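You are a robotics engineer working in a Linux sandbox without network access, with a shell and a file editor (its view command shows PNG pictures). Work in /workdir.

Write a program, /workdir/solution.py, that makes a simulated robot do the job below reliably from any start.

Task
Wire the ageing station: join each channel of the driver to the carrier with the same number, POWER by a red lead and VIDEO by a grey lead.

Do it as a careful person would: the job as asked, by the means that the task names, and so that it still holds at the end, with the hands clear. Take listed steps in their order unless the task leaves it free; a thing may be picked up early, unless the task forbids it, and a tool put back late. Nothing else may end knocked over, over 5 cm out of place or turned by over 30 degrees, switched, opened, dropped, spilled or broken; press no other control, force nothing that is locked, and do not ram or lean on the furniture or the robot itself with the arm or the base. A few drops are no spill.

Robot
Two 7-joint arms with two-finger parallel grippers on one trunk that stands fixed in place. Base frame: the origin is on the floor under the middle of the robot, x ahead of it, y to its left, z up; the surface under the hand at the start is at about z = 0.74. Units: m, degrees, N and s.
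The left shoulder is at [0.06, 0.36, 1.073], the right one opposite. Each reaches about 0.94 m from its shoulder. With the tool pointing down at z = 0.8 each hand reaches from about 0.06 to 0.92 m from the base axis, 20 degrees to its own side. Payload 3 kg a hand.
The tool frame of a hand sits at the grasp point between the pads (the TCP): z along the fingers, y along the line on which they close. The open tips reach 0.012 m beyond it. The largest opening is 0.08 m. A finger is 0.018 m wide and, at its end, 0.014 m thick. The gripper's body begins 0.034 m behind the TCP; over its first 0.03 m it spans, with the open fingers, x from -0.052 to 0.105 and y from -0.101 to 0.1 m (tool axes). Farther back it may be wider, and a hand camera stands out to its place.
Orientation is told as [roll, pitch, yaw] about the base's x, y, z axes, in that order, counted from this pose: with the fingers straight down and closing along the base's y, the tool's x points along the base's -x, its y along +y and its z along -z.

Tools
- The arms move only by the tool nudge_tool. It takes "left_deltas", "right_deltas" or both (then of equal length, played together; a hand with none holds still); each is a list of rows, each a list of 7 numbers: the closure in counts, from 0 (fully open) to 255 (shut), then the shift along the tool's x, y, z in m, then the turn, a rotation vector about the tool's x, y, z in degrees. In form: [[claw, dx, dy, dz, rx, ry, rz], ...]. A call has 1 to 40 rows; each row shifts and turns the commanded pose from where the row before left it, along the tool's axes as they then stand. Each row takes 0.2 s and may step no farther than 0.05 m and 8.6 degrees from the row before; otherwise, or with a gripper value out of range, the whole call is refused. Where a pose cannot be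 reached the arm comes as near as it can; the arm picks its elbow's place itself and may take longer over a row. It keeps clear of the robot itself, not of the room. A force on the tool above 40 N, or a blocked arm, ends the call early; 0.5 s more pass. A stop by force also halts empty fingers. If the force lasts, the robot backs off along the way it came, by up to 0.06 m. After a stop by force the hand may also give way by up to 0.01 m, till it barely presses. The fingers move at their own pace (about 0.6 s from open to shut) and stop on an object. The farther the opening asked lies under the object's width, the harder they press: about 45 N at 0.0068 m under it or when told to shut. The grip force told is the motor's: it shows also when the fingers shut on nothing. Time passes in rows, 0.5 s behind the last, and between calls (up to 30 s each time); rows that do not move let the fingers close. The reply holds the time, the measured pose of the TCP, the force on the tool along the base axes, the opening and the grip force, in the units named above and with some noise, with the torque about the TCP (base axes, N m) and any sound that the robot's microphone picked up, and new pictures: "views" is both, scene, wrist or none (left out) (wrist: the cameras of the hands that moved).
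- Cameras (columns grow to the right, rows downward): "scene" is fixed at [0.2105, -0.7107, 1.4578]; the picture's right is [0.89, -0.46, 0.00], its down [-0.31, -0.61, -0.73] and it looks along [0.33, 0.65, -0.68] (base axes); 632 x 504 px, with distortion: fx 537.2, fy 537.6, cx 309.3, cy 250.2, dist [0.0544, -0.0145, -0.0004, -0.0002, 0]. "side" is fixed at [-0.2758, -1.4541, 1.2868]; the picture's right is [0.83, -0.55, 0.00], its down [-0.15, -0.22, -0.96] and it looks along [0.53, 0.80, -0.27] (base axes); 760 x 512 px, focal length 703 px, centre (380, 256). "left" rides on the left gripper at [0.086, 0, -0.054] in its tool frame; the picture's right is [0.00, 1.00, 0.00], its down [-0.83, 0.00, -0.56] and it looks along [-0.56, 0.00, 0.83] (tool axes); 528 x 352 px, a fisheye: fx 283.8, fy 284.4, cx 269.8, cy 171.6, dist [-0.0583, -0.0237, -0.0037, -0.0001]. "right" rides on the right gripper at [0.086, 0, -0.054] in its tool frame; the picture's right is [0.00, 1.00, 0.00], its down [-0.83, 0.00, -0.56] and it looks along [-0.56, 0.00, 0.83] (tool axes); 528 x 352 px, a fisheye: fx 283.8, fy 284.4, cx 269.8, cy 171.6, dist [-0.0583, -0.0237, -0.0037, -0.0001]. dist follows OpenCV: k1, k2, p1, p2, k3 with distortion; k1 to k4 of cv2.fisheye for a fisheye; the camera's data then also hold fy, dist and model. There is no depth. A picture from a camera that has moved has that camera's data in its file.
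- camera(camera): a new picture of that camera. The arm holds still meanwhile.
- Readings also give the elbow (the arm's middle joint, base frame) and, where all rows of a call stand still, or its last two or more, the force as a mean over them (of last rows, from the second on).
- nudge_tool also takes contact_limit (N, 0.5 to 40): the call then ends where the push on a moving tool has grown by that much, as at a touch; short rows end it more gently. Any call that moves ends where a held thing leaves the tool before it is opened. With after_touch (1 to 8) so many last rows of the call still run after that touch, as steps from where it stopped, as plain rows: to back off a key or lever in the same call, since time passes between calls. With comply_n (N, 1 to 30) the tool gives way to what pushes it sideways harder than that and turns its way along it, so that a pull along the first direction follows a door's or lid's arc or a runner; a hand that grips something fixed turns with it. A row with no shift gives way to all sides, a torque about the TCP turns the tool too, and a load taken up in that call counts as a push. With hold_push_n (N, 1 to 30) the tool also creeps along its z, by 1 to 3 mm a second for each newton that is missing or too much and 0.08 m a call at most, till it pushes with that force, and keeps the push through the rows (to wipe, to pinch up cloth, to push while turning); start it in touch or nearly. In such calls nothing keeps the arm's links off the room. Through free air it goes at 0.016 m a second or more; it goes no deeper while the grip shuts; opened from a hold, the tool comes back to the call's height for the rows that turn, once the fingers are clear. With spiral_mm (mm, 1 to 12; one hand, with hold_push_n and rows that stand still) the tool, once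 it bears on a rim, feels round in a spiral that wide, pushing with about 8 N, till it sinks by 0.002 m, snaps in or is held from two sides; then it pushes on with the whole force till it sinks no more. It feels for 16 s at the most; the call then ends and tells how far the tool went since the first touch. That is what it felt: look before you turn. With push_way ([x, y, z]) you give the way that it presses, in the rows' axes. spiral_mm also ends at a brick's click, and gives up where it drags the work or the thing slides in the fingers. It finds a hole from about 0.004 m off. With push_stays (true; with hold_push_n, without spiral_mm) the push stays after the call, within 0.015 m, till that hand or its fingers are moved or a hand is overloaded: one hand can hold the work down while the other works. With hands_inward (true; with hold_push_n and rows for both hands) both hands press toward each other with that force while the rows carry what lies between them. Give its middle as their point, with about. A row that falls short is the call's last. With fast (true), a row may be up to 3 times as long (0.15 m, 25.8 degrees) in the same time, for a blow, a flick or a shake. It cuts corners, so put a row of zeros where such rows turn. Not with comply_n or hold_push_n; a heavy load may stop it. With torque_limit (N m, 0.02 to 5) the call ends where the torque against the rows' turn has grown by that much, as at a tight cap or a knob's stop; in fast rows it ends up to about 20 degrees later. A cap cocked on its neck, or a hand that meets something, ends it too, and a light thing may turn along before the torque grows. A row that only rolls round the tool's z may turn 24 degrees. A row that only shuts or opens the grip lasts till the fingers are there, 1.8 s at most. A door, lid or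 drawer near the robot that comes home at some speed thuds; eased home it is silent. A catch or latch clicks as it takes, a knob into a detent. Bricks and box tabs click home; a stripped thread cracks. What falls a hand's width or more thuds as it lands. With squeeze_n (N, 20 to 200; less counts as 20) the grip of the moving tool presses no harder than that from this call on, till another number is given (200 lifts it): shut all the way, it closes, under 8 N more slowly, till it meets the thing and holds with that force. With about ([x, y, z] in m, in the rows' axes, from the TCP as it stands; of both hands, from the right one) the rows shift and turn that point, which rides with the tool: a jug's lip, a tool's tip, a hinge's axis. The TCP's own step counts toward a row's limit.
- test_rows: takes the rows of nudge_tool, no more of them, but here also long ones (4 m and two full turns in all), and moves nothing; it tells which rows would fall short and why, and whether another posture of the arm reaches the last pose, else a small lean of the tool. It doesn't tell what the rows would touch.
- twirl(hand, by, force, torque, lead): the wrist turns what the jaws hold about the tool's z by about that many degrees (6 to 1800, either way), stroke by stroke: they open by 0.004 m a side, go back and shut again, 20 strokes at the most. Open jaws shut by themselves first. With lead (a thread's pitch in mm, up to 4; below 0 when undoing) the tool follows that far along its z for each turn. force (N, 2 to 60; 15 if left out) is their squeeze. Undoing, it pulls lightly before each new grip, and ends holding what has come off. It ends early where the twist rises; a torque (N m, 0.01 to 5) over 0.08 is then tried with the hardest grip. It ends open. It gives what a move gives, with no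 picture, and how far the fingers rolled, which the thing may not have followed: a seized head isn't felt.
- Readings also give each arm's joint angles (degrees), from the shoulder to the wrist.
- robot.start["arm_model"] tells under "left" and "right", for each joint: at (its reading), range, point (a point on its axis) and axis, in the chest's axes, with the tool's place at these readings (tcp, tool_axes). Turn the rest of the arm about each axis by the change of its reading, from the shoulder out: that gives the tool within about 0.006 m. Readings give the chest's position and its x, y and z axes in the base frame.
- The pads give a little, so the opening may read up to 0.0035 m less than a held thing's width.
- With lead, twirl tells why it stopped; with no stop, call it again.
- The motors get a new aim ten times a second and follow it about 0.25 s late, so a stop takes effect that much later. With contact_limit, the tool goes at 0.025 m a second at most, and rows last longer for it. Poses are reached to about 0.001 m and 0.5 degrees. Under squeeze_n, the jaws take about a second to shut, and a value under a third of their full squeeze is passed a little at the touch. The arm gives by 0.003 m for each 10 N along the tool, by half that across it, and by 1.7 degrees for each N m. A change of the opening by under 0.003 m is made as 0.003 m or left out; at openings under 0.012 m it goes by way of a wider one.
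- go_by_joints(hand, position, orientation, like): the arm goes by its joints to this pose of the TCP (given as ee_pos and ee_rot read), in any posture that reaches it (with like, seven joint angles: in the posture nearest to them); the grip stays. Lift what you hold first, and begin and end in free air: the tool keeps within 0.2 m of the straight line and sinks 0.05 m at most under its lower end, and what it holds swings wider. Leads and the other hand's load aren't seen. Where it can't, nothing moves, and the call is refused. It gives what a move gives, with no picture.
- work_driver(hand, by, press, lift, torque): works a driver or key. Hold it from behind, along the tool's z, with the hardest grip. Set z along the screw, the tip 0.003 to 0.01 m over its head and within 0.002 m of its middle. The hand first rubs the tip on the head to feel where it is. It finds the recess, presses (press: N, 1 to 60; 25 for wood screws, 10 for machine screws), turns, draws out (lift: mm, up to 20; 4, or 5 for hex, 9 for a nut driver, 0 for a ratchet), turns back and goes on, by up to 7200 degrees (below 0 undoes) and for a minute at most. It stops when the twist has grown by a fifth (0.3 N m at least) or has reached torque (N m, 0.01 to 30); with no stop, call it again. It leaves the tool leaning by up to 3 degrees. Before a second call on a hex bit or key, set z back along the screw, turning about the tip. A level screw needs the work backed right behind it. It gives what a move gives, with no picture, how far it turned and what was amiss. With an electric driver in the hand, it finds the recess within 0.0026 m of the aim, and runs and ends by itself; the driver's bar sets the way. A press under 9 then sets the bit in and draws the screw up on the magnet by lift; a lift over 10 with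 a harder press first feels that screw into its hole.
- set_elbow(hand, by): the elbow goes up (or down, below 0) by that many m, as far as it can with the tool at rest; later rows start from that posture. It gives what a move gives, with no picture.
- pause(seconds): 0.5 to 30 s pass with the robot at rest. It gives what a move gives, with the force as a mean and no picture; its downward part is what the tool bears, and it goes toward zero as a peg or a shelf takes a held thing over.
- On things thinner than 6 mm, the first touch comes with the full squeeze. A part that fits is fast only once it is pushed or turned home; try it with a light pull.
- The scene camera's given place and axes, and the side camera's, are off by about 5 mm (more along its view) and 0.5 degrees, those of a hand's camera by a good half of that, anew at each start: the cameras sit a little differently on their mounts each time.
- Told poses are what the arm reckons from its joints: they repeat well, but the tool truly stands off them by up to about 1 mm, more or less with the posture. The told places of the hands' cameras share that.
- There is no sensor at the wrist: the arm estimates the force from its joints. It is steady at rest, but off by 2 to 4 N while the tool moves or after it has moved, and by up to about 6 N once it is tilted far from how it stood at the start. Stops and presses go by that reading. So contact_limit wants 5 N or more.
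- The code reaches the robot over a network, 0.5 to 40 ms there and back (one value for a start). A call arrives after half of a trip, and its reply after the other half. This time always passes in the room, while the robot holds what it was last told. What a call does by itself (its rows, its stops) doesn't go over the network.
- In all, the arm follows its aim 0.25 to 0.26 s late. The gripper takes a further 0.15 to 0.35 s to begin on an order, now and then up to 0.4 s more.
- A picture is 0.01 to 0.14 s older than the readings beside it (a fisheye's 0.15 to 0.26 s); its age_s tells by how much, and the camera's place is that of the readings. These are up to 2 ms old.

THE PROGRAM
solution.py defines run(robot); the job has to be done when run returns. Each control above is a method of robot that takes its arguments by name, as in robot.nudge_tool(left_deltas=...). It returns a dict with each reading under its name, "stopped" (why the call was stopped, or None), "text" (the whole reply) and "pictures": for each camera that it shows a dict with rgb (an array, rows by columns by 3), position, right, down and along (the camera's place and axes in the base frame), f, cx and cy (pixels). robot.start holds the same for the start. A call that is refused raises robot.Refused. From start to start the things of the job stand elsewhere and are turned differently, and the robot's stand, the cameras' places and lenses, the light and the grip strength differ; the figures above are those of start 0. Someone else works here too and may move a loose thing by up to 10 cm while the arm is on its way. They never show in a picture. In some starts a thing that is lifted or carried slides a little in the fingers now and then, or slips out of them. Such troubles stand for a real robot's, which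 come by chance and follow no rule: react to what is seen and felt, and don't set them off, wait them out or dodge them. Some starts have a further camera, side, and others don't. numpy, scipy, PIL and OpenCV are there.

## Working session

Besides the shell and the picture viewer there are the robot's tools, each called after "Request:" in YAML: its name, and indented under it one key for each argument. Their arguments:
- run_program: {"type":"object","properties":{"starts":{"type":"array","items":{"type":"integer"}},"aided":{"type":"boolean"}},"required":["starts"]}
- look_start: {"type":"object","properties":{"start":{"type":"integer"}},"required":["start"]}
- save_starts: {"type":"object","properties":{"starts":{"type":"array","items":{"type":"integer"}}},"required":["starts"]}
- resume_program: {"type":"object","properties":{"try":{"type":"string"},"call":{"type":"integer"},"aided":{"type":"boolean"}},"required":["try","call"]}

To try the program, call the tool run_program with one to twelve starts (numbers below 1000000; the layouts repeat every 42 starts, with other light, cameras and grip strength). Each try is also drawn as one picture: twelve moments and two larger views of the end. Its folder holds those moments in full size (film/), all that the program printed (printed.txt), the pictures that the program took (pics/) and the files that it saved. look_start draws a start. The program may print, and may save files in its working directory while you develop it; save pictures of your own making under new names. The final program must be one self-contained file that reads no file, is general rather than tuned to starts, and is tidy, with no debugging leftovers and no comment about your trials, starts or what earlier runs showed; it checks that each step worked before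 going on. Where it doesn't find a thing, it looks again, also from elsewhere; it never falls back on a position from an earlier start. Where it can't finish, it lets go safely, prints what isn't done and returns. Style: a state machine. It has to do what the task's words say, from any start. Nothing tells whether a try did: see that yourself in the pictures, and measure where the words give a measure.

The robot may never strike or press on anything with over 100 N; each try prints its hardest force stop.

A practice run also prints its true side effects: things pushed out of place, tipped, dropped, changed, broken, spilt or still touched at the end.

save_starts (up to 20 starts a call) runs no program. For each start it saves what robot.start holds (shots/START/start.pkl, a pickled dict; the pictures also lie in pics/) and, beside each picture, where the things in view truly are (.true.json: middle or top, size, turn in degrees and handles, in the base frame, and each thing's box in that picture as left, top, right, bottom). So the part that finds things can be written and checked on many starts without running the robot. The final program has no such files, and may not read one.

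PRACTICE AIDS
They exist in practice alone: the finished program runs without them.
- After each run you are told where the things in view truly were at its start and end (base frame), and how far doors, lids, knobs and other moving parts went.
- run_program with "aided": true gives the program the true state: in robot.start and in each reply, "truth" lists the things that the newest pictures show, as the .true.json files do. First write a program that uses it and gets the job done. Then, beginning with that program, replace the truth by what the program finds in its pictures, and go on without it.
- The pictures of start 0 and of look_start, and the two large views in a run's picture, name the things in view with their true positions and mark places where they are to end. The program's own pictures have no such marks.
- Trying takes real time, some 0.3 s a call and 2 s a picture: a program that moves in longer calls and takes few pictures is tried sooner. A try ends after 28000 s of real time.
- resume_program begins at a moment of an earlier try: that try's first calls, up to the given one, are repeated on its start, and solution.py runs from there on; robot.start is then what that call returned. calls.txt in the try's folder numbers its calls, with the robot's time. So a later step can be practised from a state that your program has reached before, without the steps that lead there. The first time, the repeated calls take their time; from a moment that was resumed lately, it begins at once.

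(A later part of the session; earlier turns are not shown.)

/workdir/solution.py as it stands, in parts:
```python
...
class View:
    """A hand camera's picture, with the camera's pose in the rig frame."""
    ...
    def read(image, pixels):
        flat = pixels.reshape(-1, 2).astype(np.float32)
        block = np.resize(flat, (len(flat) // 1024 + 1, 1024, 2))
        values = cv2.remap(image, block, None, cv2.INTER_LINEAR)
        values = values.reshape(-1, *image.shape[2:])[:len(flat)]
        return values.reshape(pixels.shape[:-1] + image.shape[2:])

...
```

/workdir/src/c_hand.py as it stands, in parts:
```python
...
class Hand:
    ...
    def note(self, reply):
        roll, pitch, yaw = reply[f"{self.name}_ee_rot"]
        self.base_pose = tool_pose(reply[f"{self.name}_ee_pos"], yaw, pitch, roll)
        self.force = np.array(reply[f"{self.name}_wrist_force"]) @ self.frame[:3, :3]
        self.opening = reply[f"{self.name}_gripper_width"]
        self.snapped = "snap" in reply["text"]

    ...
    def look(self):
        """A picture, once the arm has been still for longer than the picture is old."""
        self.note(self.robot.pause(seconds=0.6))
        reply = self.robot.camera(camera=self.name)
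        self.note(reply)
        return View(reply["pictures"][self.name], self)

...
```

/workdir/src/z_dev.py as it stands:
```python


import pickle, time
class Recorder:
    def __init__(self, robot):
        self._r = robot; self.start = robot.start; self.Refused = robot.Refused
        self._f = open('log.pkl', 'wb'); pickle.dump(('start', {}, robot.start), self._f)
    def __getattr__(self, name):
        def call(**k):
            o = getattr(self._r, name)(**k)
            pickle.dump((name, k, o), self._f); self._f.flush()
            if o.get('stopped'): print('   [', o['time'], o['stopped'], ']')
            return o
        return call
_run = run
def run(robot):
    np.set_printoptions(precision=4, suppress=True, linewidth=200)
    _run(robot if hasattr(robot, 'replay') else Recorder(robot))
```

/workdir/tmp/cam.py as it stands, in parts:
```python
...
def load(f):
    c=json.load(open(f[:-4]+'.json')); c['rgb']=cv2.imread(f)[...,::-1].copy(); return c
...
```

Request:
run_program:
  starts: [0,3,7,11,12,17,25,36,38,39,10,34]

```text
start 0: the program crashed; ended at 6 s after 4 calls; force stops 0; side effects: none; picture: runs/009_start0/film.png
truly, at the start (base frame, m): red lead middle [0.506, 0.325, 0.743]; red plug middle [0.612, 0.319, 0.746], turned -106.0 degrees; red plug middle [0.599, 0.275, 0.746], turned -106.0 degrees; red lead middle [0.413, 0.1, 0.743]; red plug middle [0.517, 0.081, 0.746], turned -113.0 degrees; red plug middle [0.499, 0.039, 0.746], turned -113.0 degrees; red lead middle [0.445, -0.173, 0.743]; red plug middle [0.528, -0.106, 0.746], turned -64.0 degrees; red plug middle [0.548, -0.148, 0.746], turned -63.0 degrees; red lead middle [0.438, -0.372, 0.744]; red plug middle [0.523, -0.303, 0.746], turned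 -58.0 degrees; red plug middle [0.533, -0.342, 0.746], turned -59.0 degrees; grey lead middle [0.489, 0.156, 0.743]; grey plug middle [0.596, 0.171, 0.746], turned -95.0 degrees; grey plug middle [0.593, 0.125, 0.746], turned -95.0 degrees; grey lead middle [0.485, -0.056, 0.743]
truly, at the end (base frame, m): red lead middle [0.506, 0.325, 0.743]; red plug middle [0.612, 0.319, 0.746], turned -106.0 degrees; red plug middle [0.599, 0.275, 0.746], turned -106.0 degrees; red lead middle [0.413, 0.1, 0.743]; red plug middle [0.517, 0.081, 0.746], turned -113.0 degrees; red plug middle [0.499, 0.039, 0.746], turned -113.0 degrees; red lead middle [0.445, -0.173, 0.743]; red plug middle [0.528, -0.106, 0.746], turned -64.0 degrees; red plug middle [0.548, -0.148, 0.746], turned -63.0 degrees; red lead middle [0.438, -0.372, 0.744]; red plug middle [0.523, -0.303, 0.746], turned -58.0 degrees; red plug middle [0.533, -0.342, 0.746], turned -59.0 degrees; grey lead middle [0.489, 0.156, 0.743]; grey plug middle [0.596, 0.171, 0.746], turned -95.0 degrees; grey plug middle [0.593, 0.125, 0.746], turned -95.0 degrees; grey lead middle [0.485, -0.056, 0.743]
rig [ 0.644 -0.072  0.   ] 0.0 0.5257657766342163 1.6390380859375
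Traceback (most recent call last):
  File "solution.py", line 455, in run
    _run(robot if hasattr(robot, 'replay') else Recorder(robot))
    ~~~~^^^^^^^^^^^^^^^^^^^^^^^^^^^^^^^^^^^^^^^^^^^^^^^^^^^^^^^^
  File "solution.py", line 430, in run
    views=[h.look_at(np.array([0,h.side*y,SOCKET_HEIGHT]),0.14,tilt,lead,yaw,roll) for y,tilt,lead,yaw,roll in
           ~~~~~~~~~^^^^^^^^^^^^^^^^^^^^^^^^^^^^^^^^^^^^^^^^^^^^^^^^^^^^^^^^^^^^^^
  File "solution.py", line 309, in look_at
    return self.look()
           ~~~~~~~~~^^
  File "solution.py", line 297, in look
    self.note(reply)
    ~~~~~~~~~^^^^^^^
  File "solution.py", line 221, in note
    roll, pitch, yaw = reply[f"{self.name}_ee_rot"]
                       ~~~~~^^^^^^^^^^^^^^^^^^^^^^^
KeyError: 'left_ee_rot'

start 3: the program crashed; ended at 6 s after 4 calls; force stops 0; side effects: none; picture: runs/009_start3/film.png
truly, at the start (base frame, m): red lead middle [0.6, 0.155, 0.743]; red plug middle [0.678, 0.228, 0.746], turned -59.0 degrees; red plug middle [0.7, 0.187, 0.746], turned -59.0 degrees; red lead middle [0.569, 0.022, 0.743]; red plug middle [0.672, -0.002, 0.746], turned -117.0 degrees; red plug middle [0.652, -0.043, 0.746], turned -116.0 degrees; red lead middle [0.56, -0.252, 0.743]; red plug middle [0.655, -0.205, 0.746], turned -76.0 degrees; red plug middle [0.666, -0.249, 0.746], turned -76.0 degrees; red lead middle [0.562, -0.424, 0.743]; red plug middle [0.665, -0.397, 0.746], turned -88.0 degrees; red plug middle [0.666, -0.443, 0.746], turned -88.0 degrees; grey lead middle [0.524, 0.09, 0.744]; grey plug middle [0.63, 0.074, 0.746], turned -108.0 degrees; grey plug middle [0.622, 0.057, 0.746], turned -97.0 degrees; grey lead middle [0.567, -0.079, 0.743]
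truly, at the end (base frame, m): red lead middle [0.6, 0.155, 0.743]; red plug middle [0.678, 0.228, 0.746], turned -59.0 degrees; red plug middle [0.7, 0.187, 0.746], turned -59.0 degrees; red lead middle [0.569, 0.022, 0.743]; red plug middle [0.672, -0.002, 0.746], turned -117.0 degrees; red plug middle [0.652, -0.043, 0.746], turned -116.0 degrees; red lead middle [0.56, -0.252, 0.743]; red plug middle [0.655, -0.205, 0.746], turned -76.0 degrees; red plug middle [0.666, -0.249, 0.746], turned -76.0 degrees; red lead middle [0.562, -0.424, 0.743]; red plug middle [0.665, -0.397, 0.746], turned -88.0 degrees; red plug middle [0.666, -0.443, 0.746], turned -88.0 degrees; grey lead middle [0.524, 0.09, 0.744]; grey plug middle [0.63, 0.074, 0.746], turned -108.0 degrees; grey plug middle [0.622, 0.057, 0.746], turned -97.0 degrees; grey lead middle [0.567, -0.079, 0.743]
rig [ 0.742 -0.17   0.   ] 0.0 0.46109166741371155 1.8730950355529785
Traceback (most recent call last):
  File "solution.py", line 455, in run
    _run(robot if hasattr(robot, 'replay') else Recorder(robot))
    ~~~~^^^^^^^^^^^^^^^^^^^^^^^^^^^^^^^^^^^^^^^^^^^^^^^^^^^^^^^^
  File "solution.py", line 430, in run
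    views=[h.look_at(np.array([0,h.side*y,SOCKET_HEIGHT]),0.14,tilt,lead,yaw,roll) for y,tilt,lead,yaw,roll in
           ~~~~~~~~~^^^^^^^^^^^^^^^^^^^^^^^^^^^^^^^^^^^^^^^^^^^^^^^^^^^^^^^^^^^^^^
  File "solution.py", line 309, in look_at
    return self.look()
           ~~~~~~~~~^^
  File "solution.py", line 297, in look
    self.note(reply)
    ~~~~~~~~~^^^^^^^
  File "solution.py", line 221, in note
    roll, pitch, yaw = reply[f"{self.name}_ee_rot"]
                       ~~~~~^^^^^^^^^^^^^^^^^^^^^^^
KeyError: 'left_ee_rot'

start 7: the program crashed; ended at 7 s after 4 calls; force stops 0; side effects: none; picture: runs/009_start7/film.png
truly, at the start (base frame, m): red lead middle [0.648, 0.389, 0.743]; red plug middle [0.752, 0.37, 0.746], turned -113.0 degrees; red plug middle [0.734, 0.328, 0.746], turned -113.0 degrees; red lead middle [0.637, 0.153, 0.748]; red plug middle [0.741, 0.145, 0.746], turned -107.0 degrees; red plug middle [0.728, 0.101, 0.746], turned -107.0 degrees; red lead middle [0.587, -0.134, 0.743]; red plug middle [0.653, -0.05, 0.746], turned -51.0 degrees; red plug middle [0.681, -0.086, 0.746], turned -50.0 degrees; red lead middle [0.583, -0.276, 0.743]; red plug middle [0.684, -0.253, 0.746], turned -84.0 degrees; red plug middle [0.689, -0.299, 0.746], turned -84.0 degrees; grey lead middle [0.527, 0.156, 0.743]; grey plug middle [0.611, 0.224, 0.746], turned -63.0 degrees; grey plug middle [0.631, 0.183, 0.746], turned -63.0 degrees; grey lead middle [0.601, 0.047, 0.743]
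truly, at the end (base frame, m): red lead middle [0.648, 0.389, 0.743]; red plug middle [0.752, 0.37, 0.746], turned -113.0 degrees; red plug middle [0.734, 0.328, 0.746], turned -113.0 degrees; red lead middle [0.637, 0.153, 0.748]; red plug middle [0.741, 0.145, 0.746], turned -107.0 degrees; red plug middle [0.728, 0.101, 0.746], turned -107.0 degrees; red lead middle [0.587, -0.134, 0.743]; red plug middle [0.653, -0.05, 0.746], turned -51.0 degrees; red plug middle [0.681, -0.086, 0.746], turned -50.0 degrees; red lead middle [0.583, -0.276, 0.743]; red plug middle [0.684, -0.253, 0.746], turned -84.0 degrees; red plug middle [0.689, -0.299, 0.746], turned -84.0 degrees; grey lead middle [0.527, 0.156, 0.743]; grey plug middle [0.611, 0.224, 0.746], turned -63.0 degrees; grey plug middle [0.631, 0.183, 0.746], turned -63.0 degrees; grey lead middle [0.601, 0.047, 0.743]
rig [ 0.79  -0.022  0.   ] 0.0 0.5568515062332153 0.9649701118469238
Traceback (most recent call last):
  File "solution.py", line 455, in run
    _run(robot if hasattr(robot, 'replay') else Recorder(robot))
    ~~~~^^^^^^^^^^^^^^^^^^^^^^^^^^^^^^^^^^^^^^^^^^^^^^^^^^^^^^^^
  File "solution.py", line 430, in run
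    views=[h.look_at(np.array([0,h.side*y,SOCKET_HEIGHT]),0.14,tilt,lead,yaw,roll) for y,tilt,lead,yaw,roll in
           ~~~~~~~~~^^^^^^^^^^^^^^^^^^^^^^^^^^^^^^^^^^^^^^^^^^^^^^^^^^^^^^^^^^^^^^
  File "solution.py", line 309, in look_at
    return self.look()
           ~~~~~~~~~^^
  File "solution.py", line 297, in look
    self.note(reply)
    ~~~~~~~~~^^^^^^^
  File "solution.py", line 221, in note
    roll, pitch, yaw = reply[f"{self.name}_ee_rot"]
                       ~~~~~^^^^^^^^^^^^^^^^^^^^^^^
KeyError: 'left_ee_rot'

start 11: the program crashed; ended at 7 s after 4 calls; force stops 0; side effects: none; picture: runs/009_start11/film.png
truly, at the start (base frame, m): red lead middle [0.471, 0.132, 0.743]; red plug middle [0.562, 0.186, 0.746], turned -72.0 degrees; red plug middle [0.577, 0.143, 0.746], turned -72.0 degrees; red lead middle [0.504, -0.054, 0.758]; red plug middle [0.608, -0.031, 0.748], turned -113.0 degrees; red plug middle [0.604, -0.075, 0.746], turned -174.0 degrees; red lead middle [0.558, -0.225, 0.743]; red plug middle [0.652, -0.187, 0.746], turned -72.0 degrees; red plug middle [0.666, -0.23, 0.746], turned -72.0 degrees; red lead middle [0.449, -0.267, 0.741]; red plug middle [0.555, -0.264, 0.746], turned -101.0 degrees; red plug middle [0.546, -0.309, 0.746], turned -101.0 degrees; grey lead middle [0.491, 0.01, 0.743]; grey plug middle [0.581, 0.071, 0.746], turned -67.0 degrees; grey plug middle [0.596, 0.03, 0.746], turned -71.0 degrees; grey lead middle [0.577, -0.059, 0.743]
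truly, at the end (base frame, m): red lead middle [0.471, 0.132, 0.743]; red plug middle [0.562, 0.186, 0.746], turned -72.0 degrees; red plug middle [0.577, 0.143, 0.746], turned -72.0 degrees; red lead middle [0.504, -0.054, 0.758]; red plug middle [0.608, -0.031, 0.748], turned -113.0 degrees; red plug middle [0.604, -0.075, 0.746], turned -174.0 degrees; red lead middle [0.558, -0.225, 0.743]; red plug middle [0.652, -0.187, 0.746], turned -72.0 degrees; red plug middle [0.666, -0.23, 0.746], turned -72.0 degrees; red lead middle [0.449, -0.267, 0.741]; red plug middle [0.555, -0.264, 0.746], turned -101.0 degrees; red plug middle [0.546, -0.309, 0.746], turned -101.0 degrees; grey lead middle [0.491, 0.01, 0.743]; grey plug middle [0.581, 0.071, 0.746], turned -67.0 degrees; grey plug middle [0.596, 0.03, 0.746], turned -71.0 degrees; grey lead middle [0.577, -0.059, 0.743]
rig [ 0.74  -0.172  0.   ] -0.5 0.473283976316452 1.0962448120117188
Traceback (most recent call last):
  File "solution.py", line 455, in run
    _run(robot if hasattr(robot, 'replay') else Recorder(robot))
    ~~~~^^^^^^^^^^^^^^^^^^^^^^^^^^^^^^^^^^^^^^^^^^^^^^^^^^^^^^^^
  File "solution.py", line 430, in run
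    views=[h.look_at(np.array([0,h.side*y,SOCKET_HEIGHT]),0.14,tilt,lead,yaw,roll) for y,tilt,lead,yaw,roll in
           ~~~~~~~~~^^^^^^^^^^^^^^^^^^^^^^^^^^^^^^^^^^^^^^^^^^^^^^^^^^^^^^^^^^^^^^
  File "solution.py", line 309, in look_at
    return self.look()
           ~~~~~~~~~^^
  File "solution.py", line 297, in look
    self.note(reply)
    ~~~~~~~~~^^^^^^^
  File "solution.py", line 221, in note
    roll, pitch, yaw = reply[f"{self.name}_ee_rot"]
                       ~~~~~^^^^^^^^^^^^^^^^^^^^^^^
KeyError: 'left_ee_rot'

start 12: the program crashed; ended at 8 s after 4 calls; force stops 0; side effects: none; picture: runs/009_start12/film.png
truly, at the start (base frame, m): red lead middle [0.604, 0.334, 0.743]; red plug middle [0.705, 0.301, 0.746], turned -121.0 degrees; red plug middle [0.682, 0.261, 0.746], turned -121.0 degrees; red lead middle [0.557, 0.07, 0.744]; red plug middle [0.656, 0.107, 0.746], turned -83.0 degrees; red plug middle [0.662, 0.061, 0.746], turned -82.0 degrees; red lead middle [0.567, -0.084, 0.743]; red plug middle [0.673, -0.093, 0.746], turned -108.0 degrees; red plug middle [0.659, -0.137, 0.746], turned -108.0 degrees; red lead middle [0.568, -0.274, 0.743]; red plug middle [0.667, -0.272, 0.746], turned -103.0 degrees; red plug middle [0.67, -0.319, 0.746], turned -107.0 degrees; grey lead middle [0.639, 0.058, 0.743]; grey plug middle [0.745, 0.079, 0.746], turned -92.0 degrees; grey plug middle [0.743, 0.033, 0.746], turned -92.0 degrees; grey lead middle [0.651, -0.066, 0.743]
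truly, at the end (base frame, m): red lead middle [0.604, 0.334, 0.743]; red plug middle [0.705, 0.301, 0.746], turned -121.0 degrees; red plug middle [0.682, 0.261, 0.746], turned -121.0 degrees; red lead middle [0.557, 0.07, 0.744]; red plug middle [0.656, 0.107, 0.746], turned -83.0 degrees; red plug middle [0.662, 0.061, 0.746], turned -82.0 degrees; red lead middle [0.567, -0.084, 0.743]; red plug middle [0.673, -0.093, 0.746], turned -108.0 degrees; red plug middle [0.659, -0.137, 0.746], turned -108.0 degrees; red lead middle [0.568, -0.274, 0.743]; red plug middle [0.667, -0.272, 0.746], turned -103.0 degrees; red plug middle [0.67, -0.319, 0.746], turned -107.0 degrees; grey lead middle [0.639, 0.058, 0.743]; grey plug middle [0.745, 0.079, 0.746], turned -92.0 degrees; grey plug middle [0.743, 0.033, 0.746], turned -92.0 degrees; grey lead middle [0.651, -0.066, 0.743]
rig [ 0.79  -0.066  0.   ] -0.5 0.6282118558883667 1.5076732635498047
Traceback (most recent call last):
  File "solution.py", line 455, in run
    _run(robot if hasattr(robot, 'replay') else Recorder(robot))
    ~~~~^^^^^^^^^^^^^^^^^^^^^^^^^^^^^^^^^^^^^^^^^^^^^^^^^^^^^^^^
  File "solution.py", line 430, in run
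    views=[h.look_at(np.array([0,h.side*y,SOCKET_HEIGHT]),0.14,tilt,lead,yaw,roll) for y,tilt,lead,yaw,roll in
           ~~~~~~~~~^^^^^^^^^^^^^^^^^^^^^^^^^^^^^^^^^^^^^^^^^^^^^^^^^^^^^^^^^^^^^^
  File "solution.py", line 309, in look_at
    return self.look()
           ~~~~~~~~~^^
  File "solution.py", line 297, in look
    self.note(reply)
    ~~~~~~~~~^^^^^^^
  File "solution.py", line 221, in note
    roll, pitch, yaw = reply[f"{self.name}_ee_rot"]
                       ~~~~~^^^^^^^^^^^^^^^^^^^^^^^
KeyError: 'left_ee_rot'

start 17: the program crashed; ended at 6 s after 4 calls; force stops 0; side effects: none; picture: runs/009_start17/film.png
truly, at the start (base frame, m): red lead middle [0.643, 0.164, 0.743]; red plug middle [0.736, 0.213, 0.746], turned -75.0 degrees; red plug middle [0.748, 0.169, 0.746], turned -75.0 degrees; red lead middle [0.599, -0.036, 0.743]; red plug middle [0.698, 0.002, 0.746], turned -83.0 degrees; red plug middle [0.704, -0.043, 0.746], turned -83.0 degrees; red lead middle [0.621, -0.208, 0.743]; red plug middle [0.727, -0.192, 0.746], turned -94.0 degrees; red plug middle [0.722, -0.238, 0.746], turned -95.0 degrees; red lead middle [0.533, -0.287, 0.744]; red plug middle [0.636, -0.262, 0.746], turned -89.0 degrees; red plug middle [0.637, -0.308, 0.746], turned -90.0 degrees; grey lead middle [0.589, 0.034, 0.743]; grey plug middle [0.672, 0.102, 0.746], turned -62.0 degrees; grey plug middle [0.694, 0.062, 0.746], turned -62.0 degrees; grey lead middle [0.58, -0.151, 0.743]
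truly, at the end (base frame, m): red lead middle [0.643, 0.164, 0.743]; red plug middle [0.736, 0.213, 0.746], turned -75.0 degrees; red plug middle [0.748, 0.169, 0.746], turned -75.0 degrees; red lead middle [0.599, -0.036, 0.743]; red plug middle [0.698, 0.002, 0.746], turned -83.0 degrees; red plug middle [0.704, -0.043, 0.746], turned -83.0 degrees; red lead middle [0.621, -0.208, 0.743]; red plug middle [0.727, -0.192, 0.746], turned -94.0 degrees; red plug middle [0.722, -0.238, 0.746], turned -95.0 degrees; red lead middle [0.533, -0.287, 0.744]; red plug middle [0.636, -0.262, 0.746], turned -89.0 degrees; red plug middle [0.637, -0.308, 0.746], turned -90.0 degrees; grey lead middle [0.589, 0.034, 0.743]; grey plug middle [0.672, 0.102, 0.746], turned -62.0 degrees; grey plug middle [0.694, 0.062, 0.746], turned -62.0 degrees; grey lead middle [0.58, -0.151, 0.743]
rig [ 0.792 -0.17   0.   ] 0.0 0.4092335104942322 0.7936151027679443
Traceback (most recent call last):
  File "solution.py", line 455, in run
    _run(robot if hasattr(robot, 'replay') else Recorder(robot))
    ~~~~^^^^^^^^^^^^^^^^^^^^^^^^^^^^^^^^^^^^^^^^^^^^^^^^^^^^^^^^
  File "solution.py", line 430, in run
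    views=[h.look_at(np.array([0,h.side*y,SOCKET_HEIGHT]),0.14,tilt,lead,yaw,roll) for y,tilt,lead,yaw,roll in
           ~~~~~~~~~^^^^^^^^^^^^^^^^^^^^^^^^^^^^^^^^^^^^^^^^^^^^^^^^^^^^^^^^^^^^^^
  File "solution.py", line 309, in look_at
    return self.look()
           ~~~~~~~~~^^
  File "solution.py", line 297, in look
    self.note(reply)
    ~~~~~~~~~^^^^^^^
  File "solution.py", line 221, in note
    roll, pitch, yaw = reply[f"{self.name}_ee_rot"]
                       ~~~~~^^^^^^^^^^^^^^^^^^^^^^^
KeyError: 'left_ee_rot'

start 25: the program crashed; ended at 7 s after 4 calls; force stops 0; side effects: none; picture: runs/009_start25/film.png
truly, at the start (base frame, m): red lead middle [0.745, 0.332, 0.743]; red plug middle [0.848, 0.356, 0.746], turned -89.0 degrees; red plug middle [0.849, 0.31, 0.746], turned -89.0 degrees; red lead middle [0.58, 0.125, 0.743]; red plug middle [0.684, 0.109, 0.746], turned -110.0 degrees; red plug middle [0.667, 0.065, 0.746], turned -108.0 degrees; red lead middle [0.644, -0.157, 0.744]; red plug middle [0.739, -0.11, 0.746], turned -79.0 degrees; red plug middle [0.747, -0.155, 0.746], turned -79.0 degrees; red lead middle [0.584, -0.369, 0.743]; red plug middle [0.666, -0.301, 0.746], turned -63.0 degrees; red plug middle [0.687, -0.342, 0.746], turned -63.0 degrees; grey lead middle [0.575, 0.156, 0.745]; grey plug middle [0.676, 0.2, 0.746], turned -77.0 degrees; grey plug middle [0.681, 0.153, 0.746], turned -78.0 degrees; grey lead middle [0.592, -0.066, 0.743]
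truly, at the end (base frame, m): red lead middle [0.745, 0.332, 0.743]; red plug middle [0.848, 0.356, 0.746], turned -89.0 degrees; red plug middle [0.849, 0.31, 0.746], turned -89.0 degrees; red lead middle [0.58, 0.125, 0.743]; red plug middle [0.684, 0.109, 0.746], turned -110.0 degrees; red plug middle [0.667, 0.065, 0.746], turned -108.0 degrees; red lead middle [0.644, -0.157, 0.744]; red plug middle [0.739, -0.11, 0.746], turned -79.0 degrees; red plug middle [0.747, -0.155, 0.746], turned -79.0 degrees; red lead middle [0.584, -0.369, 0.743]; red plug middle [0.666, -0.301, 0.746], turned -63.0 degrees; red plug middle [0.687, -0.342, 0.746], turned -63.0 degrees; grey lead middle [0.575, 0.156, 0.745]; grey plug middle [0.676, 0.2, 0.746], turned -77.0 degrees; grey plug middle [0.681, 0.153, 0.746], turned -78.0 degrees; grey lead middle [0.592, -0.066, 0.743]
rig [ 0.788 -0.074  0.   ] -0.5 0.5832158327102661 0.8647077083587646
Traceback (most recent call last):
  File "solution.py", line 455, in run
    _run(robot if hasattr(robot, 'replay') else Recorder(robot))
    ~~~~^^^^^^^^^^^^^^^^^^^^^^^^^^^^^^^^^^^^^^^^^^^^^^^^^^^^^^^^
  File "solution.py", line 430, in run
    views=[h.look_at(np.array([0,h.side*y,SOCKET_HEIGHT]),0.14,tilt,lead,yaw,roll) for y,tilt,lead,yaw,roll in
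           ~~~~~~~~~^^^^^^^^^^^^^^^^^^^^^^^^^^^^^^^^^^^^^^^^^^^^^^^^^^^^^^^^^^^^^^
  File "solution.py", line 309, in look_at
    return self.look()
           ~~~~~~~~~^^
  File "solution.py", line 297, in look
    self.note(reply)
    ~~~~~~~~~^^^^^^^
  File "solution.py", line 221, in note
    roll, pitch, yaw = reply[f"{self.name}_ee_rot"]
                       ~~~~~^^^^^^^^^^^^^^^^^^^^^^^
KeyError: 'left_ee_rot'

start 36: the program crashed; ended at 7 s after 4 calls; force stops 0; side effects: none; picture: runs/009_start36/film.png
truly, at the start (base frame, m): red lead middle [0.567, 0.353, 0.743]; red plug middle [0.66, 0.404, 0.746], turned -74.0 degrees; red plug middle [0.673, 0.36, 0.746], turned -74.0 degrees; red lead middle [0.452, 0.058, 0.742]; red plug middle [0.556, 0.08, 0.747], turned -91.0 degrees; red plug middle [0.555, 0.034, 0.746], turned -91.0 degrees; red lead middle [0.588, -0.024, 0.743]; red plug middle [0.69, 0.008, 0.746], turned -84.0 degrees; red plug middle [0.692, -0.037, 0.746], turned -90.0 degrees; red lead middle [0.526, -0.23, 0.744]; red plug middle [0.618, -0.175, 0.746], turned -73.0 degrees; red plug middle [0.631, -0.223, 0.746], turned -71.0 degrees; grey lead middle [0.506, 0.281, 0.743]; grey plug middle [0.613, 0.277, 0.746], turned -104.0 degrees; grey plug middle [0.602, 0.233, 0.746], turned -104.0 degrees; grey lead middle [0.56, 0.08, 0.749]
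truly, at the end (base frame, m): red lead middle [0.567, 0.353, 0.743]; red plug middle [0.66, 0.404, 0.746], turned -74.0 degrees; red plug middle [0.673, 0.36, 0.746], turned -74.0 degrees; red lead middle [0.452, 0.058, 0.742]; red plug middle [0.556, 0.08, 0.747], turned -91.0 degrees; red plug middle [0.555, 0.034, 0.746], turned -91.0 degrees; red lead middle [0.588, -0.024, 0.743]; red plug middle [0.69, 0.008, 0.746], turned -84.0 degrees; red plug middle [0.692, -0.037, 0.746], turned -90.0 degrees; red lead middle [0.526, -0.23, 0.744]; red plug middle [0.618, -0.175, 0.746], turned -73.0 degrees; red plug middle [0.631, -0.223, 0.746], turned -71.0 degrees; grey lead middle [0.506, 0.281, 0.743]; grey plug middle [0.613, 0.277, 0.746], turned -104.0 degrees; grey plug middle [0.602, 0.233, 0.746], turned -104.0 degrees; grey lead middle [0.56, 0.08, 0.749]
rig [0.738 0.026 0.   ] 0.5 0.606131911277771 1.3972067832946777
Traceback (most recent call last):
  File "solution.py", line 455, in run
    _run(robot if hasattr(robot, 'replay') else Recorder(robot))
    ~~~~^^^^^^^^^^^^^^^^^^^^^^^^^^^^^^^^^^^^^^^^^^^^^^^^^^^^^^^^
  File "solution.py", line 430, in run
    views=[h.look_at(np.array([0,h.side*y,SOCKET_HEIGHT]),0.14,tilt,lead,yaw,roll) for y,tilt,lead,yaw,roll in
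           ~~~~~~~~~^^^^^^^^^^^^^^^^^^^^^^^^^^^^^^^^^^^^^^^^^^^^^^^^^^^^^^^^^^^^^^
  File "solution.py", line 309, in look_at
    return self.look()
           ~~~~~~~~~^^
  File "solution.py", line 297, in look
    self.note(reply)
    ~~~~~~~~~^^^^^^^
  File "solution.py", line 221, in note
    roll, pitch, yaw = reply[f"{self.name}_ee_rot"]
                       ~~~~~^^^^^^^^^^^^^^^^^^^^^^^
KeyError: 'left_ee_rot'

start 38: the program crashed; ended at 8 s after 4 calls; force stops 0; side effects: none; picture: runs/009_start38/film.png
truly, at the start (base frame, m): red lead middle [0.572, 0.373, 0.743]; red plug middle [0.673, 0.34, 0.746], turned -121.0 degrees; red plug middle [0.649, 0.301, 0.746], turned -121.0 degrees; red lead middle [0.486, 0.093, 0.743]; red plug middle [0.588, 0.12, 0.746], turned -88.0 degrees; red plug middle [0.59, 0.074, 0.746], turned -88.0 degrees; red lead middle [0.525, -0.076, 0.743]; red plug middle [0.629, -0.054, 0.746], turned -91.0 degrees; red plug middle [0.628, -0.101, 0.746], turned -91.0 degrees; red lead middle [0.473, -0.176, 0.743]; red plug middle [0.578, -0.164, 0.746], turned -96.0 degrees; red plug middle [0.573, -0.21, 0.746], turned -96.0 degrees; grey lead middle [0.573, 0.184, 0.743]; grey plug middle [0.672, 0.226, 0.746], turned -79.0 degrees; grey plug middle [0.681, 0.181, 0.746], turned -79.0 degrees; grey lead middle [0.542, -0.007, 0.743]
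truly, at the end (base frame, m): red lead middle [0.572, 0.373, 0.743]; red plug middle [0.673, 0.34, 0.746], turned -121.0 degrees; red plug middle [0.649, 0.301, 0.746], turned -121.0 degrees; red lead middle [0.486, 0.093, 0.743]; red plug middle [0.588, 0.12, 0.746], turned -88.0 degrees; red plug middle [0.59, 0.074, 0.746], turned -88.0 degrees; red lead middle [0.525, -0.076, 0.743]; red plug middle [0.629, -0.054, 0.746], turned -91.0 degrees; red plug middle [0.628, -0.101, 0.746], turned -91.0 degrees; red lead middle [0.473, -0.176, 0.743]; red plug middle [0.578, -0.164, 0.746], turned -96.0 degrees; red plug middle [0.573, -0.21, 0.746], turned -96.0 degrees; grey lead middle [0.573, 0.184, 0.743]; grey plug middle [0.672, 0.226, 0.746], turned -79.0 degrees; grey plug middle [0.681, 0.181, 0.746], turned -79.0 degrees; grey lead middle [0.542, -0.007, 0.743]
rig [ 0.738 -0.022  0.   ] 0.5 0.6206079721450806 1.3315765857696533
Traceback (most recent call last):
  File "solution.py", line 455, in run
    _run(robot if hasattr(robot, 'replay') else Recorder(robot))
    ~~~~^^^^^^^^^^^^^^^^^^^^^^^^^^^^^^^^^^^^^^^^^^^^^^^^^^^^^^^^
  File "solution.py", line 430, in run
    views=[h.look_at(np.array([0,h.side*y,SOCKET_HEIGHT]),0.14,tilt,lead,yaw,roll) for y,tilt,lead,yaw,roll in
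           ~~~~~~~~~^^^^^^^^^^^^^^^^^^^^^^^^^^^^^^^^^^^^^^^^^^^^^^^^^^^^^^^^^^^^^^
  File "solution.py", line 309, in look_at
    return self.look()
           ~~~~~~~~~^^
  File "solution.py", line 297, in look
    self.note(reply)
    ~~~~~~~~~^^^^^^^
  File "solution.py", line 221, in note
    roll, pitch, yaw = reply[f"{self.name}_ee_rot"]
                       ~~~~~^^^^^^^^^^^^^^^^^^^^^^^
KeyError: 'left_ee_rot'

start 39: the program crashed; ended at 6 s after 4 calls; force stops 0; side effects: none; picture: runs/009_start39/film.png
truly, at the start (base frame, m): red lead middle [0.385, 0.144, 0.74]; red plug middle [0.487, 0.171, 0.746], turned -88.0 degrees; red plug middle [0.489, 0.125, 0.746], turned -88.0 degrees; red lead middle [0.451, 0.038, 0.743]; red plug middle [0.557, 0.03, 0.746], turned -107.0 degrees; red plug middle [0.544, -0.014, 0.746], turned -107.0 degrees; red lead middle [0.464, -0.15, 0.743]; red plug middle [0.57, -0.142, 0.746], turned -98.0 degrees; red plug middle [0.563, -0.188, 0.746], turned -98.0 degrees; red lead middle [0.44, -0.296, 0.744]; red plug middle [0.544, -0.316, 0.746], turned -112.0 degrees; red plug middle [0.526, -0.358, 0.746], turned -113.0 degrees; grey lead middle [0.546, 0.047, 0.744]; grey plug middle [0.651, 0.064, 0.746], turned -93.0 degrees; grey plug middle [0.649, 0.018, 0.746], turned -93.0 degrees; grey lead middle [0.486, -0.067, 0.743]
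truly, at the end (base frame, m): red lead middle [0.385, 0.144, 0.74]; red plug middle [0.487, 0.171, 0.746], turned -88.0 degrees; red plug middle [0.489, 0.125, 0.746], turned -88.0 degrees; red lead middle [0.451, 0.038, 0.743]; red plug middle [0.557, 0.03, 0.746], turned -107.0 degrees; red plug middle [0.544, -0.014, 0.746], turned -107.0 degrees; red lead middle [0.464, -0.15, 0.743]; red plug middle [0.57, -0.142, 0.746], turned -98.0 degrees; red plug middle [0.563, -0.188, 0.746], turned -98.0 degrees; red lead middle [0.44, -0.296, 0.744]; red plug middle [0.544, -0.316, 0.746], turned -112.0 degrees; red plug middle [0.526, -0.358, 0.746], turned -113.0 degrees; grey lead middle [0.546, 0.047, 0.744]; grey plug middle [0.651, 0.064, 0.746], turned -93.0 degrees; grey plug middle [0.649, 0.018, 0.746], turned -93.0 degrees; grey lead middle [0.486, -0.067, 0.743]
rig [ 0.69  -0.122  0.   ] -0.5 0.6315951347351074 1.229778528213501
Traceback (most recent call last):
  File "solution.py", line 455, in run
    _run(robot if hasattr(robot, 'replay') else Recorder(robot))
    ~~~~^^^^^^^^^^^^^^^^^^^^^^^^^^^^^^^^^^^^^^^^^^^^^^^^^^^^^^^^
  File "solution.py", line 430, in run
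    views=[h.look_at(np.array([0,h.side*y,SOCKET_HEIGHT]),0.14,tilt,lead,yaw,roll) for y,tilt,lead,yaw,roll in
           ~~~~~~~~~^^^^^^^^^^^^^^^^^^^^^^^^^^^^^^^^^^^^^^^^^^^^^^^^^^^^^^^^^^^^^^
  File "solution.py", line 309, in look_at
    return self.look()
           ~~~~~~~~~^^
  File "solution.py", line 297, in look
    self.note(reply)
    ~~~~~~~~~^^^^^^^
  File "solution.py", line 221, in note
    roll, pitch, yaw = reply[f"{self.name}_ee_rot"]
                       ~~~~~^^^^^^^^^^^^^^^^^^^^^^^
KeyError: 'left_ee_rot'

start 10: the program crashed; ended at 6 s after 4 calls; force stops 0; side effects: none; picture: runs/009_start10/film.png
truly, at the start (base frame, m): red lead middle [0.442, 0.307, 0.743]; red plug middle [0.543, 0.274, 0.746], turned -121.0 degrees; red plug middle [0.519, 0.234, 0.746], turned -121.0 degrees; red lead middle [0.493, 0.098, 0.743]; red plug middle [0.598, 0.113, 0.746], turned -95.0 degrees; red plug middle [0.594, 0.067, 0.746], turned -95.0 degrees; red lead middle [0.494, -0.141, 0.743]; red plug middle [0.584, -0.085, 0.746], turned -71.0 degrees; red plug middle [0.599, -0.129, 0.746], turned -71.0 degrees; red lead middle [0.439, -0.322, 0.743]; red plug middle [0.543, -0.297, 0.746], turned -89.0 degrees; red plug middle [0.543, -0.343, 0.746], turned -89.0 degrees; grey lead middle [0.539, 0.213, 0.743]; grey plug middle [0.644, 0.244, 0.746], turned -111.0 degrees; grey plug middle [0.628, 0.201, 0.746], turned -111.0 degrees; grey lead middle [0.531, -0.009, 0.743]
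truly, at the end (base frame, m): red lead middle [0.442, 0.307, 0.743]; red plug middle [0.543, 0.274, 0.746], turned -121.0 degrees; red plug middle [0.519, 0.234, 0.746], turned -121.0 degrees; red lead middle [0.493, 0.098, 0.743]; red plug middle [0.598, 0.113, 0.746], turned -95.0 degrees; red plug middle [0.594, 0.067, 0.746], turned -95.0 degrees; red lead middle [0.494, -0.141, 0.743]; red plug middle [0.584, -0.085, 0.746], turned -71.0 degrees; red plug middle [0.599, -0.129, 0.746], turned -71.0 degrees; red lead middle [0.439, -0.322, 0.743]; red plug middle [0.543, -0.297, 0.746], turned -89.0 degrees; red plug middle [0.543, -0.343, 0.746], turned -89.0 degrees; grey lead middle [0.539, 0.213, 0.743]; grey plug middle [0.644, 0.244, 0.746], turned -111.0 degrees; grey plug middle [0.628, 0.201, 0.746], turned -111.0 degrees; grey lead middle [0.531, -0.009, 0.743]
rig [ 0.69  -0.072  0.   ] -0.5 0.756043553352356 0.8668491840362549
Traceback (most recent call last):
  File "solution.py", line 455, in run
    _run(robot if hasattr(robot, 'replay') else Recorder(robot))
    ~~~~^^^^^^^^^^^^^^^^^^^^^^^^^^^^^^^^^^^^^^^^^^^^^^^^^^^^^^^^
  File "solution.py", line 430, in run
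    views=[h.look_at(np.array([0,h.side*y,SOCKET_HEIGHT]),0.14,tilt,lead,yaw,roll) for y,tilt,lead,yaw,roll in
           ~~~~~~~~~^^^^^^^^^^^^^^^^^^^^^^^^^^^^^^^^^^^^^^^^^^^^^^^^^^^^^^^^^^^^^^
  File "solution.py", line 309, in look_at
    return self.look()
           ~~~~~~~~~^^
  File "solution.py", line 297, in look
    self.note(reply)
    ~~~~~~~~~^^^^^^^
  File "solution.py", line 221, in note
    roll, pitch, yaw = reply[f"{self.name}_ee_rot"]
                       ~~~~~^^^^^^^^^^^^^^^^^^^^^^^
KeyError: 'left_ee_rot'

start 34: the program crashed; ended at 6 s after 4 calls; force stops 0; side effects: none; picture: runs/009_start34/film.png
truly, at the start (base frame, m): red lead middle [0.532, 0.18, 0.743]; red plug middle [0.635, 0.208, 0.746], turned -87.0 degrees; red plug middle [0.637, 0.162, 0.746], turned -87.0 degrees; red lead middle [0.59, 0.032, 0.743]; red plug middle [0.696, 0.045, 0.746], turned -95.0 degrees; red plug middle [0.691, -0.001, 0.746], turned -95.0 degrees; red lead middle [0.628, -0.203, 0.743]; red plug middle [0.725, -0.162, 0.746], turned -80.0 degrees; red plug middle [0.734, -0.208, 0.746], turned -80.0 degrees; red lead middle [0.574, -0.372, 0.743]; red plug middle [0.678, -0.349, 0.746], turned -90.0 degrees; red plug middle [0.678, -0.395, 0.746], turned -90.0 degrees; grey lead middle [0.633, 0.142, 0.743]; grey plug middle [0.737, 0.177, 0.746], turned -105.0 degrees; grey plug middle [0.726, 0.132, 0.746], turned -105.0 degrees; grey lead middle [0.58, -0.148, 0.743]
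truly, at the end (base frame, m): red lead middle [0.532, 0.18, 0.743]; red plug middle [0.635, 0.208, 0.746], turned -87.0 degrees; red plug middle [0.637, 0.162, 0.746], turned -87.0 degrees; red lead middle [0.59, 0.032, 0.743]; red plug middle [0.696, 0.045, 0.746], turned -95.0 degrees; red plug middle [0.691, -0.001, 0.746], turned -95.0 degrees; red lead middle [0.628, -0.203, 0.743]; red plug middle [0.725, -0.162, 0.746], turned -80.0 degrees; red plug middle [0.734, -0.208, 0.746], turned -80.0 degrees; red lead middle [0.574, -0.372, 0.743]; red plug middle [0.678, -0.349, 0.746], turned -90.0 degrees; red plug middle [0.678, -0.395, 0.746], turned -90.0 degrees; grey lead middle [0.633, 0.142, 0.743]; grey plug middle [0.737, 0.177, 0.746], turned -105.0 degrees; grey plug middle [0.726, 0.132, 0.746], turned -105.0 degrees; grey lead middle [0.58, -0.148, 0.743]
rig [ 0.786 -0.12   0.   ] -0.5 0.6793403625488281 1.0257296562194824
Traceback (most recent call last):
  File "solution.py", line 455, in run
    _run(robot if hasattr(robot, 'replay') else Recorder(robot))
    ~~~~^^^^^^^^^^^^^^^^^^^^^^^^^^^^^^^^^^^^^^^^^^^^^^^^^^^^^^^^
  File "solution.py", line 430, in run
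    views=[h.look_at(np.array([0,h.side*y,SOCKET_HEIGHT]),0.14,tilt,lead,yaw,roll) for y,tilt,lead,yaw,roll in
           ~~~~~~~~~^^^^^^^^^^^^^^^^^^^^^^^^^^^^^^^^^^^^^^^^^^^^^^^^^^^^^^^^^^^^^^
  File "solution.py", line 309, in look_at
    return self.look()
           ~~~~~~~~~^^
  File "solution.py", line 297, in look
    self.note(reply)
    ~~~~~~~~~^^^^^^^
  File "solution.py", line 221, in note
    roll, pitch, yaw = reply[f"{self.name}_ee_rot"]
                       ~~~~~^^^^^^^^^^^^^^^^^^^^^^^
KeyError: 'left_ee_rot'
```

```bash
cd /workdir; python3 - <<'E'
import re
p='src/c_hand.py'
s=open(p).read()
s=s.replace('''        reply = self.robot.camera(camera=self.name)
        self.note(reply)
        return View(reply["pictures"][self.name], self)''','''        return View(self.robot.camera(camera=self.name)["pictures"][self.name], self)''')
open(p,'w').write(s)
E
cat src/[a-d]_*.py tmp/t1.py src/z_dev.py > solution.py; rm -rf runs/009_*
```

```text
(no output)
```

Request:
run_program:
  starts: [7]

```text
start 7: the program ran to its end; ended at 105 s after 99 calls; force stops 0; side effects: none; picture: runs/010_start7/film.png
truly, at the start (base frame, m): red lead middle [0.648, 0.389, 0.743]; red plug middle [0.752, 0.37, 0.746], turned -113.0 degrees; red plug middle [0.734, 0.328, 0.746], turned -113.0 degrees; red lead middle [0.637, 0.153, 0.748]; red plug middle [0.741, 0.145, 0.746], turned -107.0 degrees; red plug middle [0.728, 0.101, 0.746], turned -107.0 degrees; red lead middle [0.587, -0.134, 0.743]; red plug middle [0.653, -0.05, 0.746], turned -51.0 degrees; red plug middle [0.681, -0.086, 0.746], turned -50.0 degrees; red lead middle [0.583, -0.276, 0.743]; red plug middle [0.684, -0.253, 0.746], turned -84.0 degrees;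 red plug middle [0.689, -0.299, 0.746], turned -84.0 degrees; grey lead middle [0.527, 0.156, 0.743]; grey plug middle [0.611, 0.224, 0.746], turned -63.0 degrees; grey plug middle [0.631, 0.183, 0.746], turned -63.0 degrees; grey lead middle [0.601, 0.047, 0.743]
truly, at the end (base frame, m): red lead middle [0.648, 0.389, 0.743]; red plug middle [0.752, 0.37, 0.746], turned -113.0 degrees; red plug middle [0.734, 0.328, 0.746], turned -113.0 degrees; red lead middle [0.637, 0.153, 0.748]; red plug middle [0.741, 0.145, 0.746], turned -107.0 degrees; red plug middle [0.728, 0.101, 0.746], turned -107.0 degrees; red lead middle [0.587, -0.134, 0.743]; red plug middle [0.653, -0.05, 0.746], turned -51.0 degrees; red plug middle [0.681, -0.086, 0.746], turned -50.0 degrees; red lead middle [0.583, -0.276, 0.743]; red plug middle [0.684, -0.253, 0.746], turned -84.0 degrees; red plug middle [0.689, -0.299, 0.746], turned -84.0 degrees; grey lead middle [0.527, 0.156, 0.743]; grey plug middle [0.611, 0.224, 0.746], turned -63.0 degrees; grey plug middle [0.631, 0.183, 0.746], turned -63.0 degrees; grey lead middle [0.601, 0.047, 0.743]
rig [ 0.79  -0.022  0.   ] 0.0 0.5568515062332153 0.6298799514770508
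left 8 44 (44, np.float64(0.25140527092924114)) frame [ 0.7931 -0.0211  0.7386] -0.1 1.0428311824798584 
   mount [0.4 0.6 1.5] [ 0.25 -0.02 -0.14] car [-0.3  0.4 -0.2  0.3  0.2 -0.3  0.   0. ]
right 8 43 (43, np.float64(0.1660345182907124)) frame [ 0.7919 -0.02    0.7389] -0.02 0.8187639713287354 
   mount [ 0.4 -1.   4.6] [ 0.03  0.06 -0.28] car [ 0.   0.  -0.4 -0.3  0.1  0.2  0.2  0.2]
```

```bash
ls /workdir/runs/*start7 /workdir/runs/*start7/pics | head -30
```

```text
/workdir/runs/010_start7:
calls.txt
film
film.png
pics
printed.txt
solution.py

/workdir/runs/010_start7/pics:
000_left.json
000_left.png
000_right.json
000_right.png
000_scene.json
000_scene.png
000_side.json
000_side.png
005_left.json
005_left.png
008_left.json
008_left.png
012_left.json
012_left.png
015_left.json
015_left.png
019_left.json
019_left.png
022_left.json
022_left.png
026_left.json
```

```bash
cd /workdir; cat > src/z_dev.py <<'E'


import json, time, pickle
def _plain(o):
    if isinstance(o, dict): return {k: _plain(v) for k, v in o.items() if k != 'rgb'}
    if isinstance(o, (list, tuple)): return [_plain(v) for v in o]
    if isinstance(o, np.ndarray): return o.tolist()
    if isinstance(o, np.generic): return o.item()
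    return o
class Recorder:
    def __init__(self, robot):
        self._r = robot; self.start = robot.start; self.Refused = robot.Refused
        self.log = [('start', {}, _plain(robot.start))]
    def __getattr__(self, name):
        def call(**k):
            o = getattr(self._r, name)(**k)
            self.log.append((name, _plain(k), _plain(o)))
            if o.get('stopped'): print('   [', len(self.log) - 1, o['time'], o['stopped'], ']')
            return o
        return call
_run = run
def run(robot):
    np.set_printoptions(precision=4, suppress=True, linewidth=200)
    if hasattr(type(robot), 'replay'): return _run(robot)
    rec = Recorder(robot)
    try:
        _run(rec)
    finally:
        json.dump(rec.log, open('log.json', 'w'))
        pickle.dump([1], open('small.pkl', 'wb'))
        open('small.txt', 'w').write('x')
E
cat src/[a-d]_*.py tmp/t1.py src/z_dev.py > solution.py
```

```text
(no output)
```

Request:
run_program:
  starts: [11]

```text
start 11: the program ran to its end; ended at 103 s after 99 calls; force stops 0; side effects: none; picture: runs/011_start11/film.png
truly, at the start (base frame, m): red lead middle [0.471, 0.132, 0.743]; red plug middle [0.562, 0.186, 0.746], turned -72.0 degrees; red plug middle [0.577, 0.143, 0.746], turned -72.0 degrees; red lead middle [0.504, -0.054, 0.758]; red plug middle [0.608, -0.031, 0.748], turned -113.0 degrees; red plug middle [0.604, -0.075, 0.746], turned -174.0 degrees; red lead middle [0.558, -0.225, 0.743]; red plug middle [0.652, -0.187, 0.746], turned -72.0 degrees; red plug middle [0.666, -0.23, 0.746], turned -72.0 degrees; red lead middle [0.449, -0.267, 0.741]; red plug middle [0.555, -0.264, 0.746], turned -101.0 degrees; red plug middle [0.546, -0.309, 0.746], turned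 -101.0 degrees; grey lead middle [0.491, 0.01, 0.743]; grey plug middle [0.581, 0.071, 0.746], turned -67.0 degrees; grey plug middle [0.596, 0.03, 0.746], turned -71.0 degrees; grey lead middle [0.577, -0.059, 0.743]
truly, at the end (base frame, m): red lead middle [0.471, 0.132, 0.743]; red plug middle [0.562, 0.186, 0.746], turned -72.0 degrees; red plug middle [0.577, 0.143, 0.746], turned -72.0 degrees; red lead middle [0.504, -0.054, 0.758]; red plug middle [0.608, -0.031, 0.748], turned -113.0 degrees; red plug middle [0.604, -0.075, 0.746], turned -174.0 degrees; red lead middle [0.558, -0.225, 0.743]; red plug middle [0.652, -0.187, 0.746], turned -72.0 degrees; red plug middle [0.666, -0.23, 0.746], turned -72.0 degrees; red lead middle [0.449, -0.267, 0.741]; red plug middle [0.555, -0.264, 0.746], turned -101.0 degrees; red plug middle [0.546, -0.309, 0.746], turned -101.0 degrees; grey lead middle [0.491, 0.01, 0.743]; grey plug middle [0.581, 0.071, 0.746], turned -67.0 degrees; grey plug middle [0.596, 0.03, 0.746], turned -71.0 degrees; grey lead middle [0.577, -0.059, 0.743]
rig [ 0.74  -0.172  0.   ] -0.5 0.473283976316452 0.8332486152648926
left 8 46 (46, np.float64(0.1493574891027794)) frame [ 0.7425 -0.1696  0.7397] 0.08 0.9942820072174072 
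   mount [-1.5 -1.2  0.1] [-0.08  0.15 -0.1 ] car [ 0.3 -0.   0.1  0.1 -0.  -0.4  0.   0. ]
right 8 48 (48, np.float64(0.12728215097985848)) frame [ 0.7423 -0.1697  0.7394] -0.04 1.0866045951843262 
   mount [ 4.4 -3.  -4.6] [-0.09 -0.18 -0.09] car [-0.  -0.  -0.2 -0.   0.   0.   0.2 -0.1]
```

```bash
ls -la /workdir/runs/*start11
```

```text
total 1612
drwxr-xr-x 4 agent agent    4096 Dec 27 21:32 .
drwxr-xr-x 9 agent agent    4096 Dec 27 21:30 ..
-rw-r--r-- 1 agent agent    1778 Jan  1  1970 calls.txt
drwxr-xr-x 2 agent agent    4096 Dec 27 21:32 film
-rw-r--r-- 1 agent agent 1429943 Jan  1  1970 film.png
-rw-r--r-- 1 agent agent  160666 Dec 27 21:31 log.json
drwxr-xr-x 2 agent agent    4096 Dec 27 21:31 pics
-rw-r--r-- 1 agent agent     464 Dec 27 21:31 printed.txt
-rw-r--r-- 1 agent agent      17 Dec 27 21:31 small.pkl
-rw-r--r-- 1 agent agent       1 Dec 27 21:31 small.txt
-rw-r--r-- 1 agent agent   20012 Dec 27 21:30 solution.py
```

```bash
cd /workdir; sed -i '/small.pkl/d;/small.txt/d' src/z_dev.py; cat src/[a-d]_*.py tmp/t1.py src/z_dev.py > solution.py; cat > tmp/replay.py <<'E'
"""Offline replay of a logged try: a fake robot that returns the logged replies."""
import json, glob, os, numpy as np
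from PIL import Image
class End(Exception): pass
class Replay:
    replay = True
    class Refused(Exception): pass
    def __init__(self, folder):
        self.folder = folder
        self.log = json.load(open(folder + '/log.json'))
        self.pics = {}
        for f in sorted(glob.glob(folder + '/pics/*.png')):
            cam = os.path.basename(f)[:-4].split('_')[-1]
            self.pics.setdefault(cam, []).append(f)
        self.i = 0
        self.start = self.fill(self.log[0][2])
    def fill(self, o):
        for cam, p in (o.get('pictures') or {}).items():
            f = self.pics[cam].pop(0)
            p['rgb'] = np.array(Image.open(f).convert('RGB')); p['file'] = f
        return o
    def __getattr__(self, name):
        def call(**k):
            self.i += 1
            if self.i >= len(self.log): raise End()
            n, kk, o = self.log[self.i]
            if n != name: raise End(f'diverged at {self.i}: {n} vs {name}')
            return self.fill(o)
        return call
E
```

```text
(no output)
```

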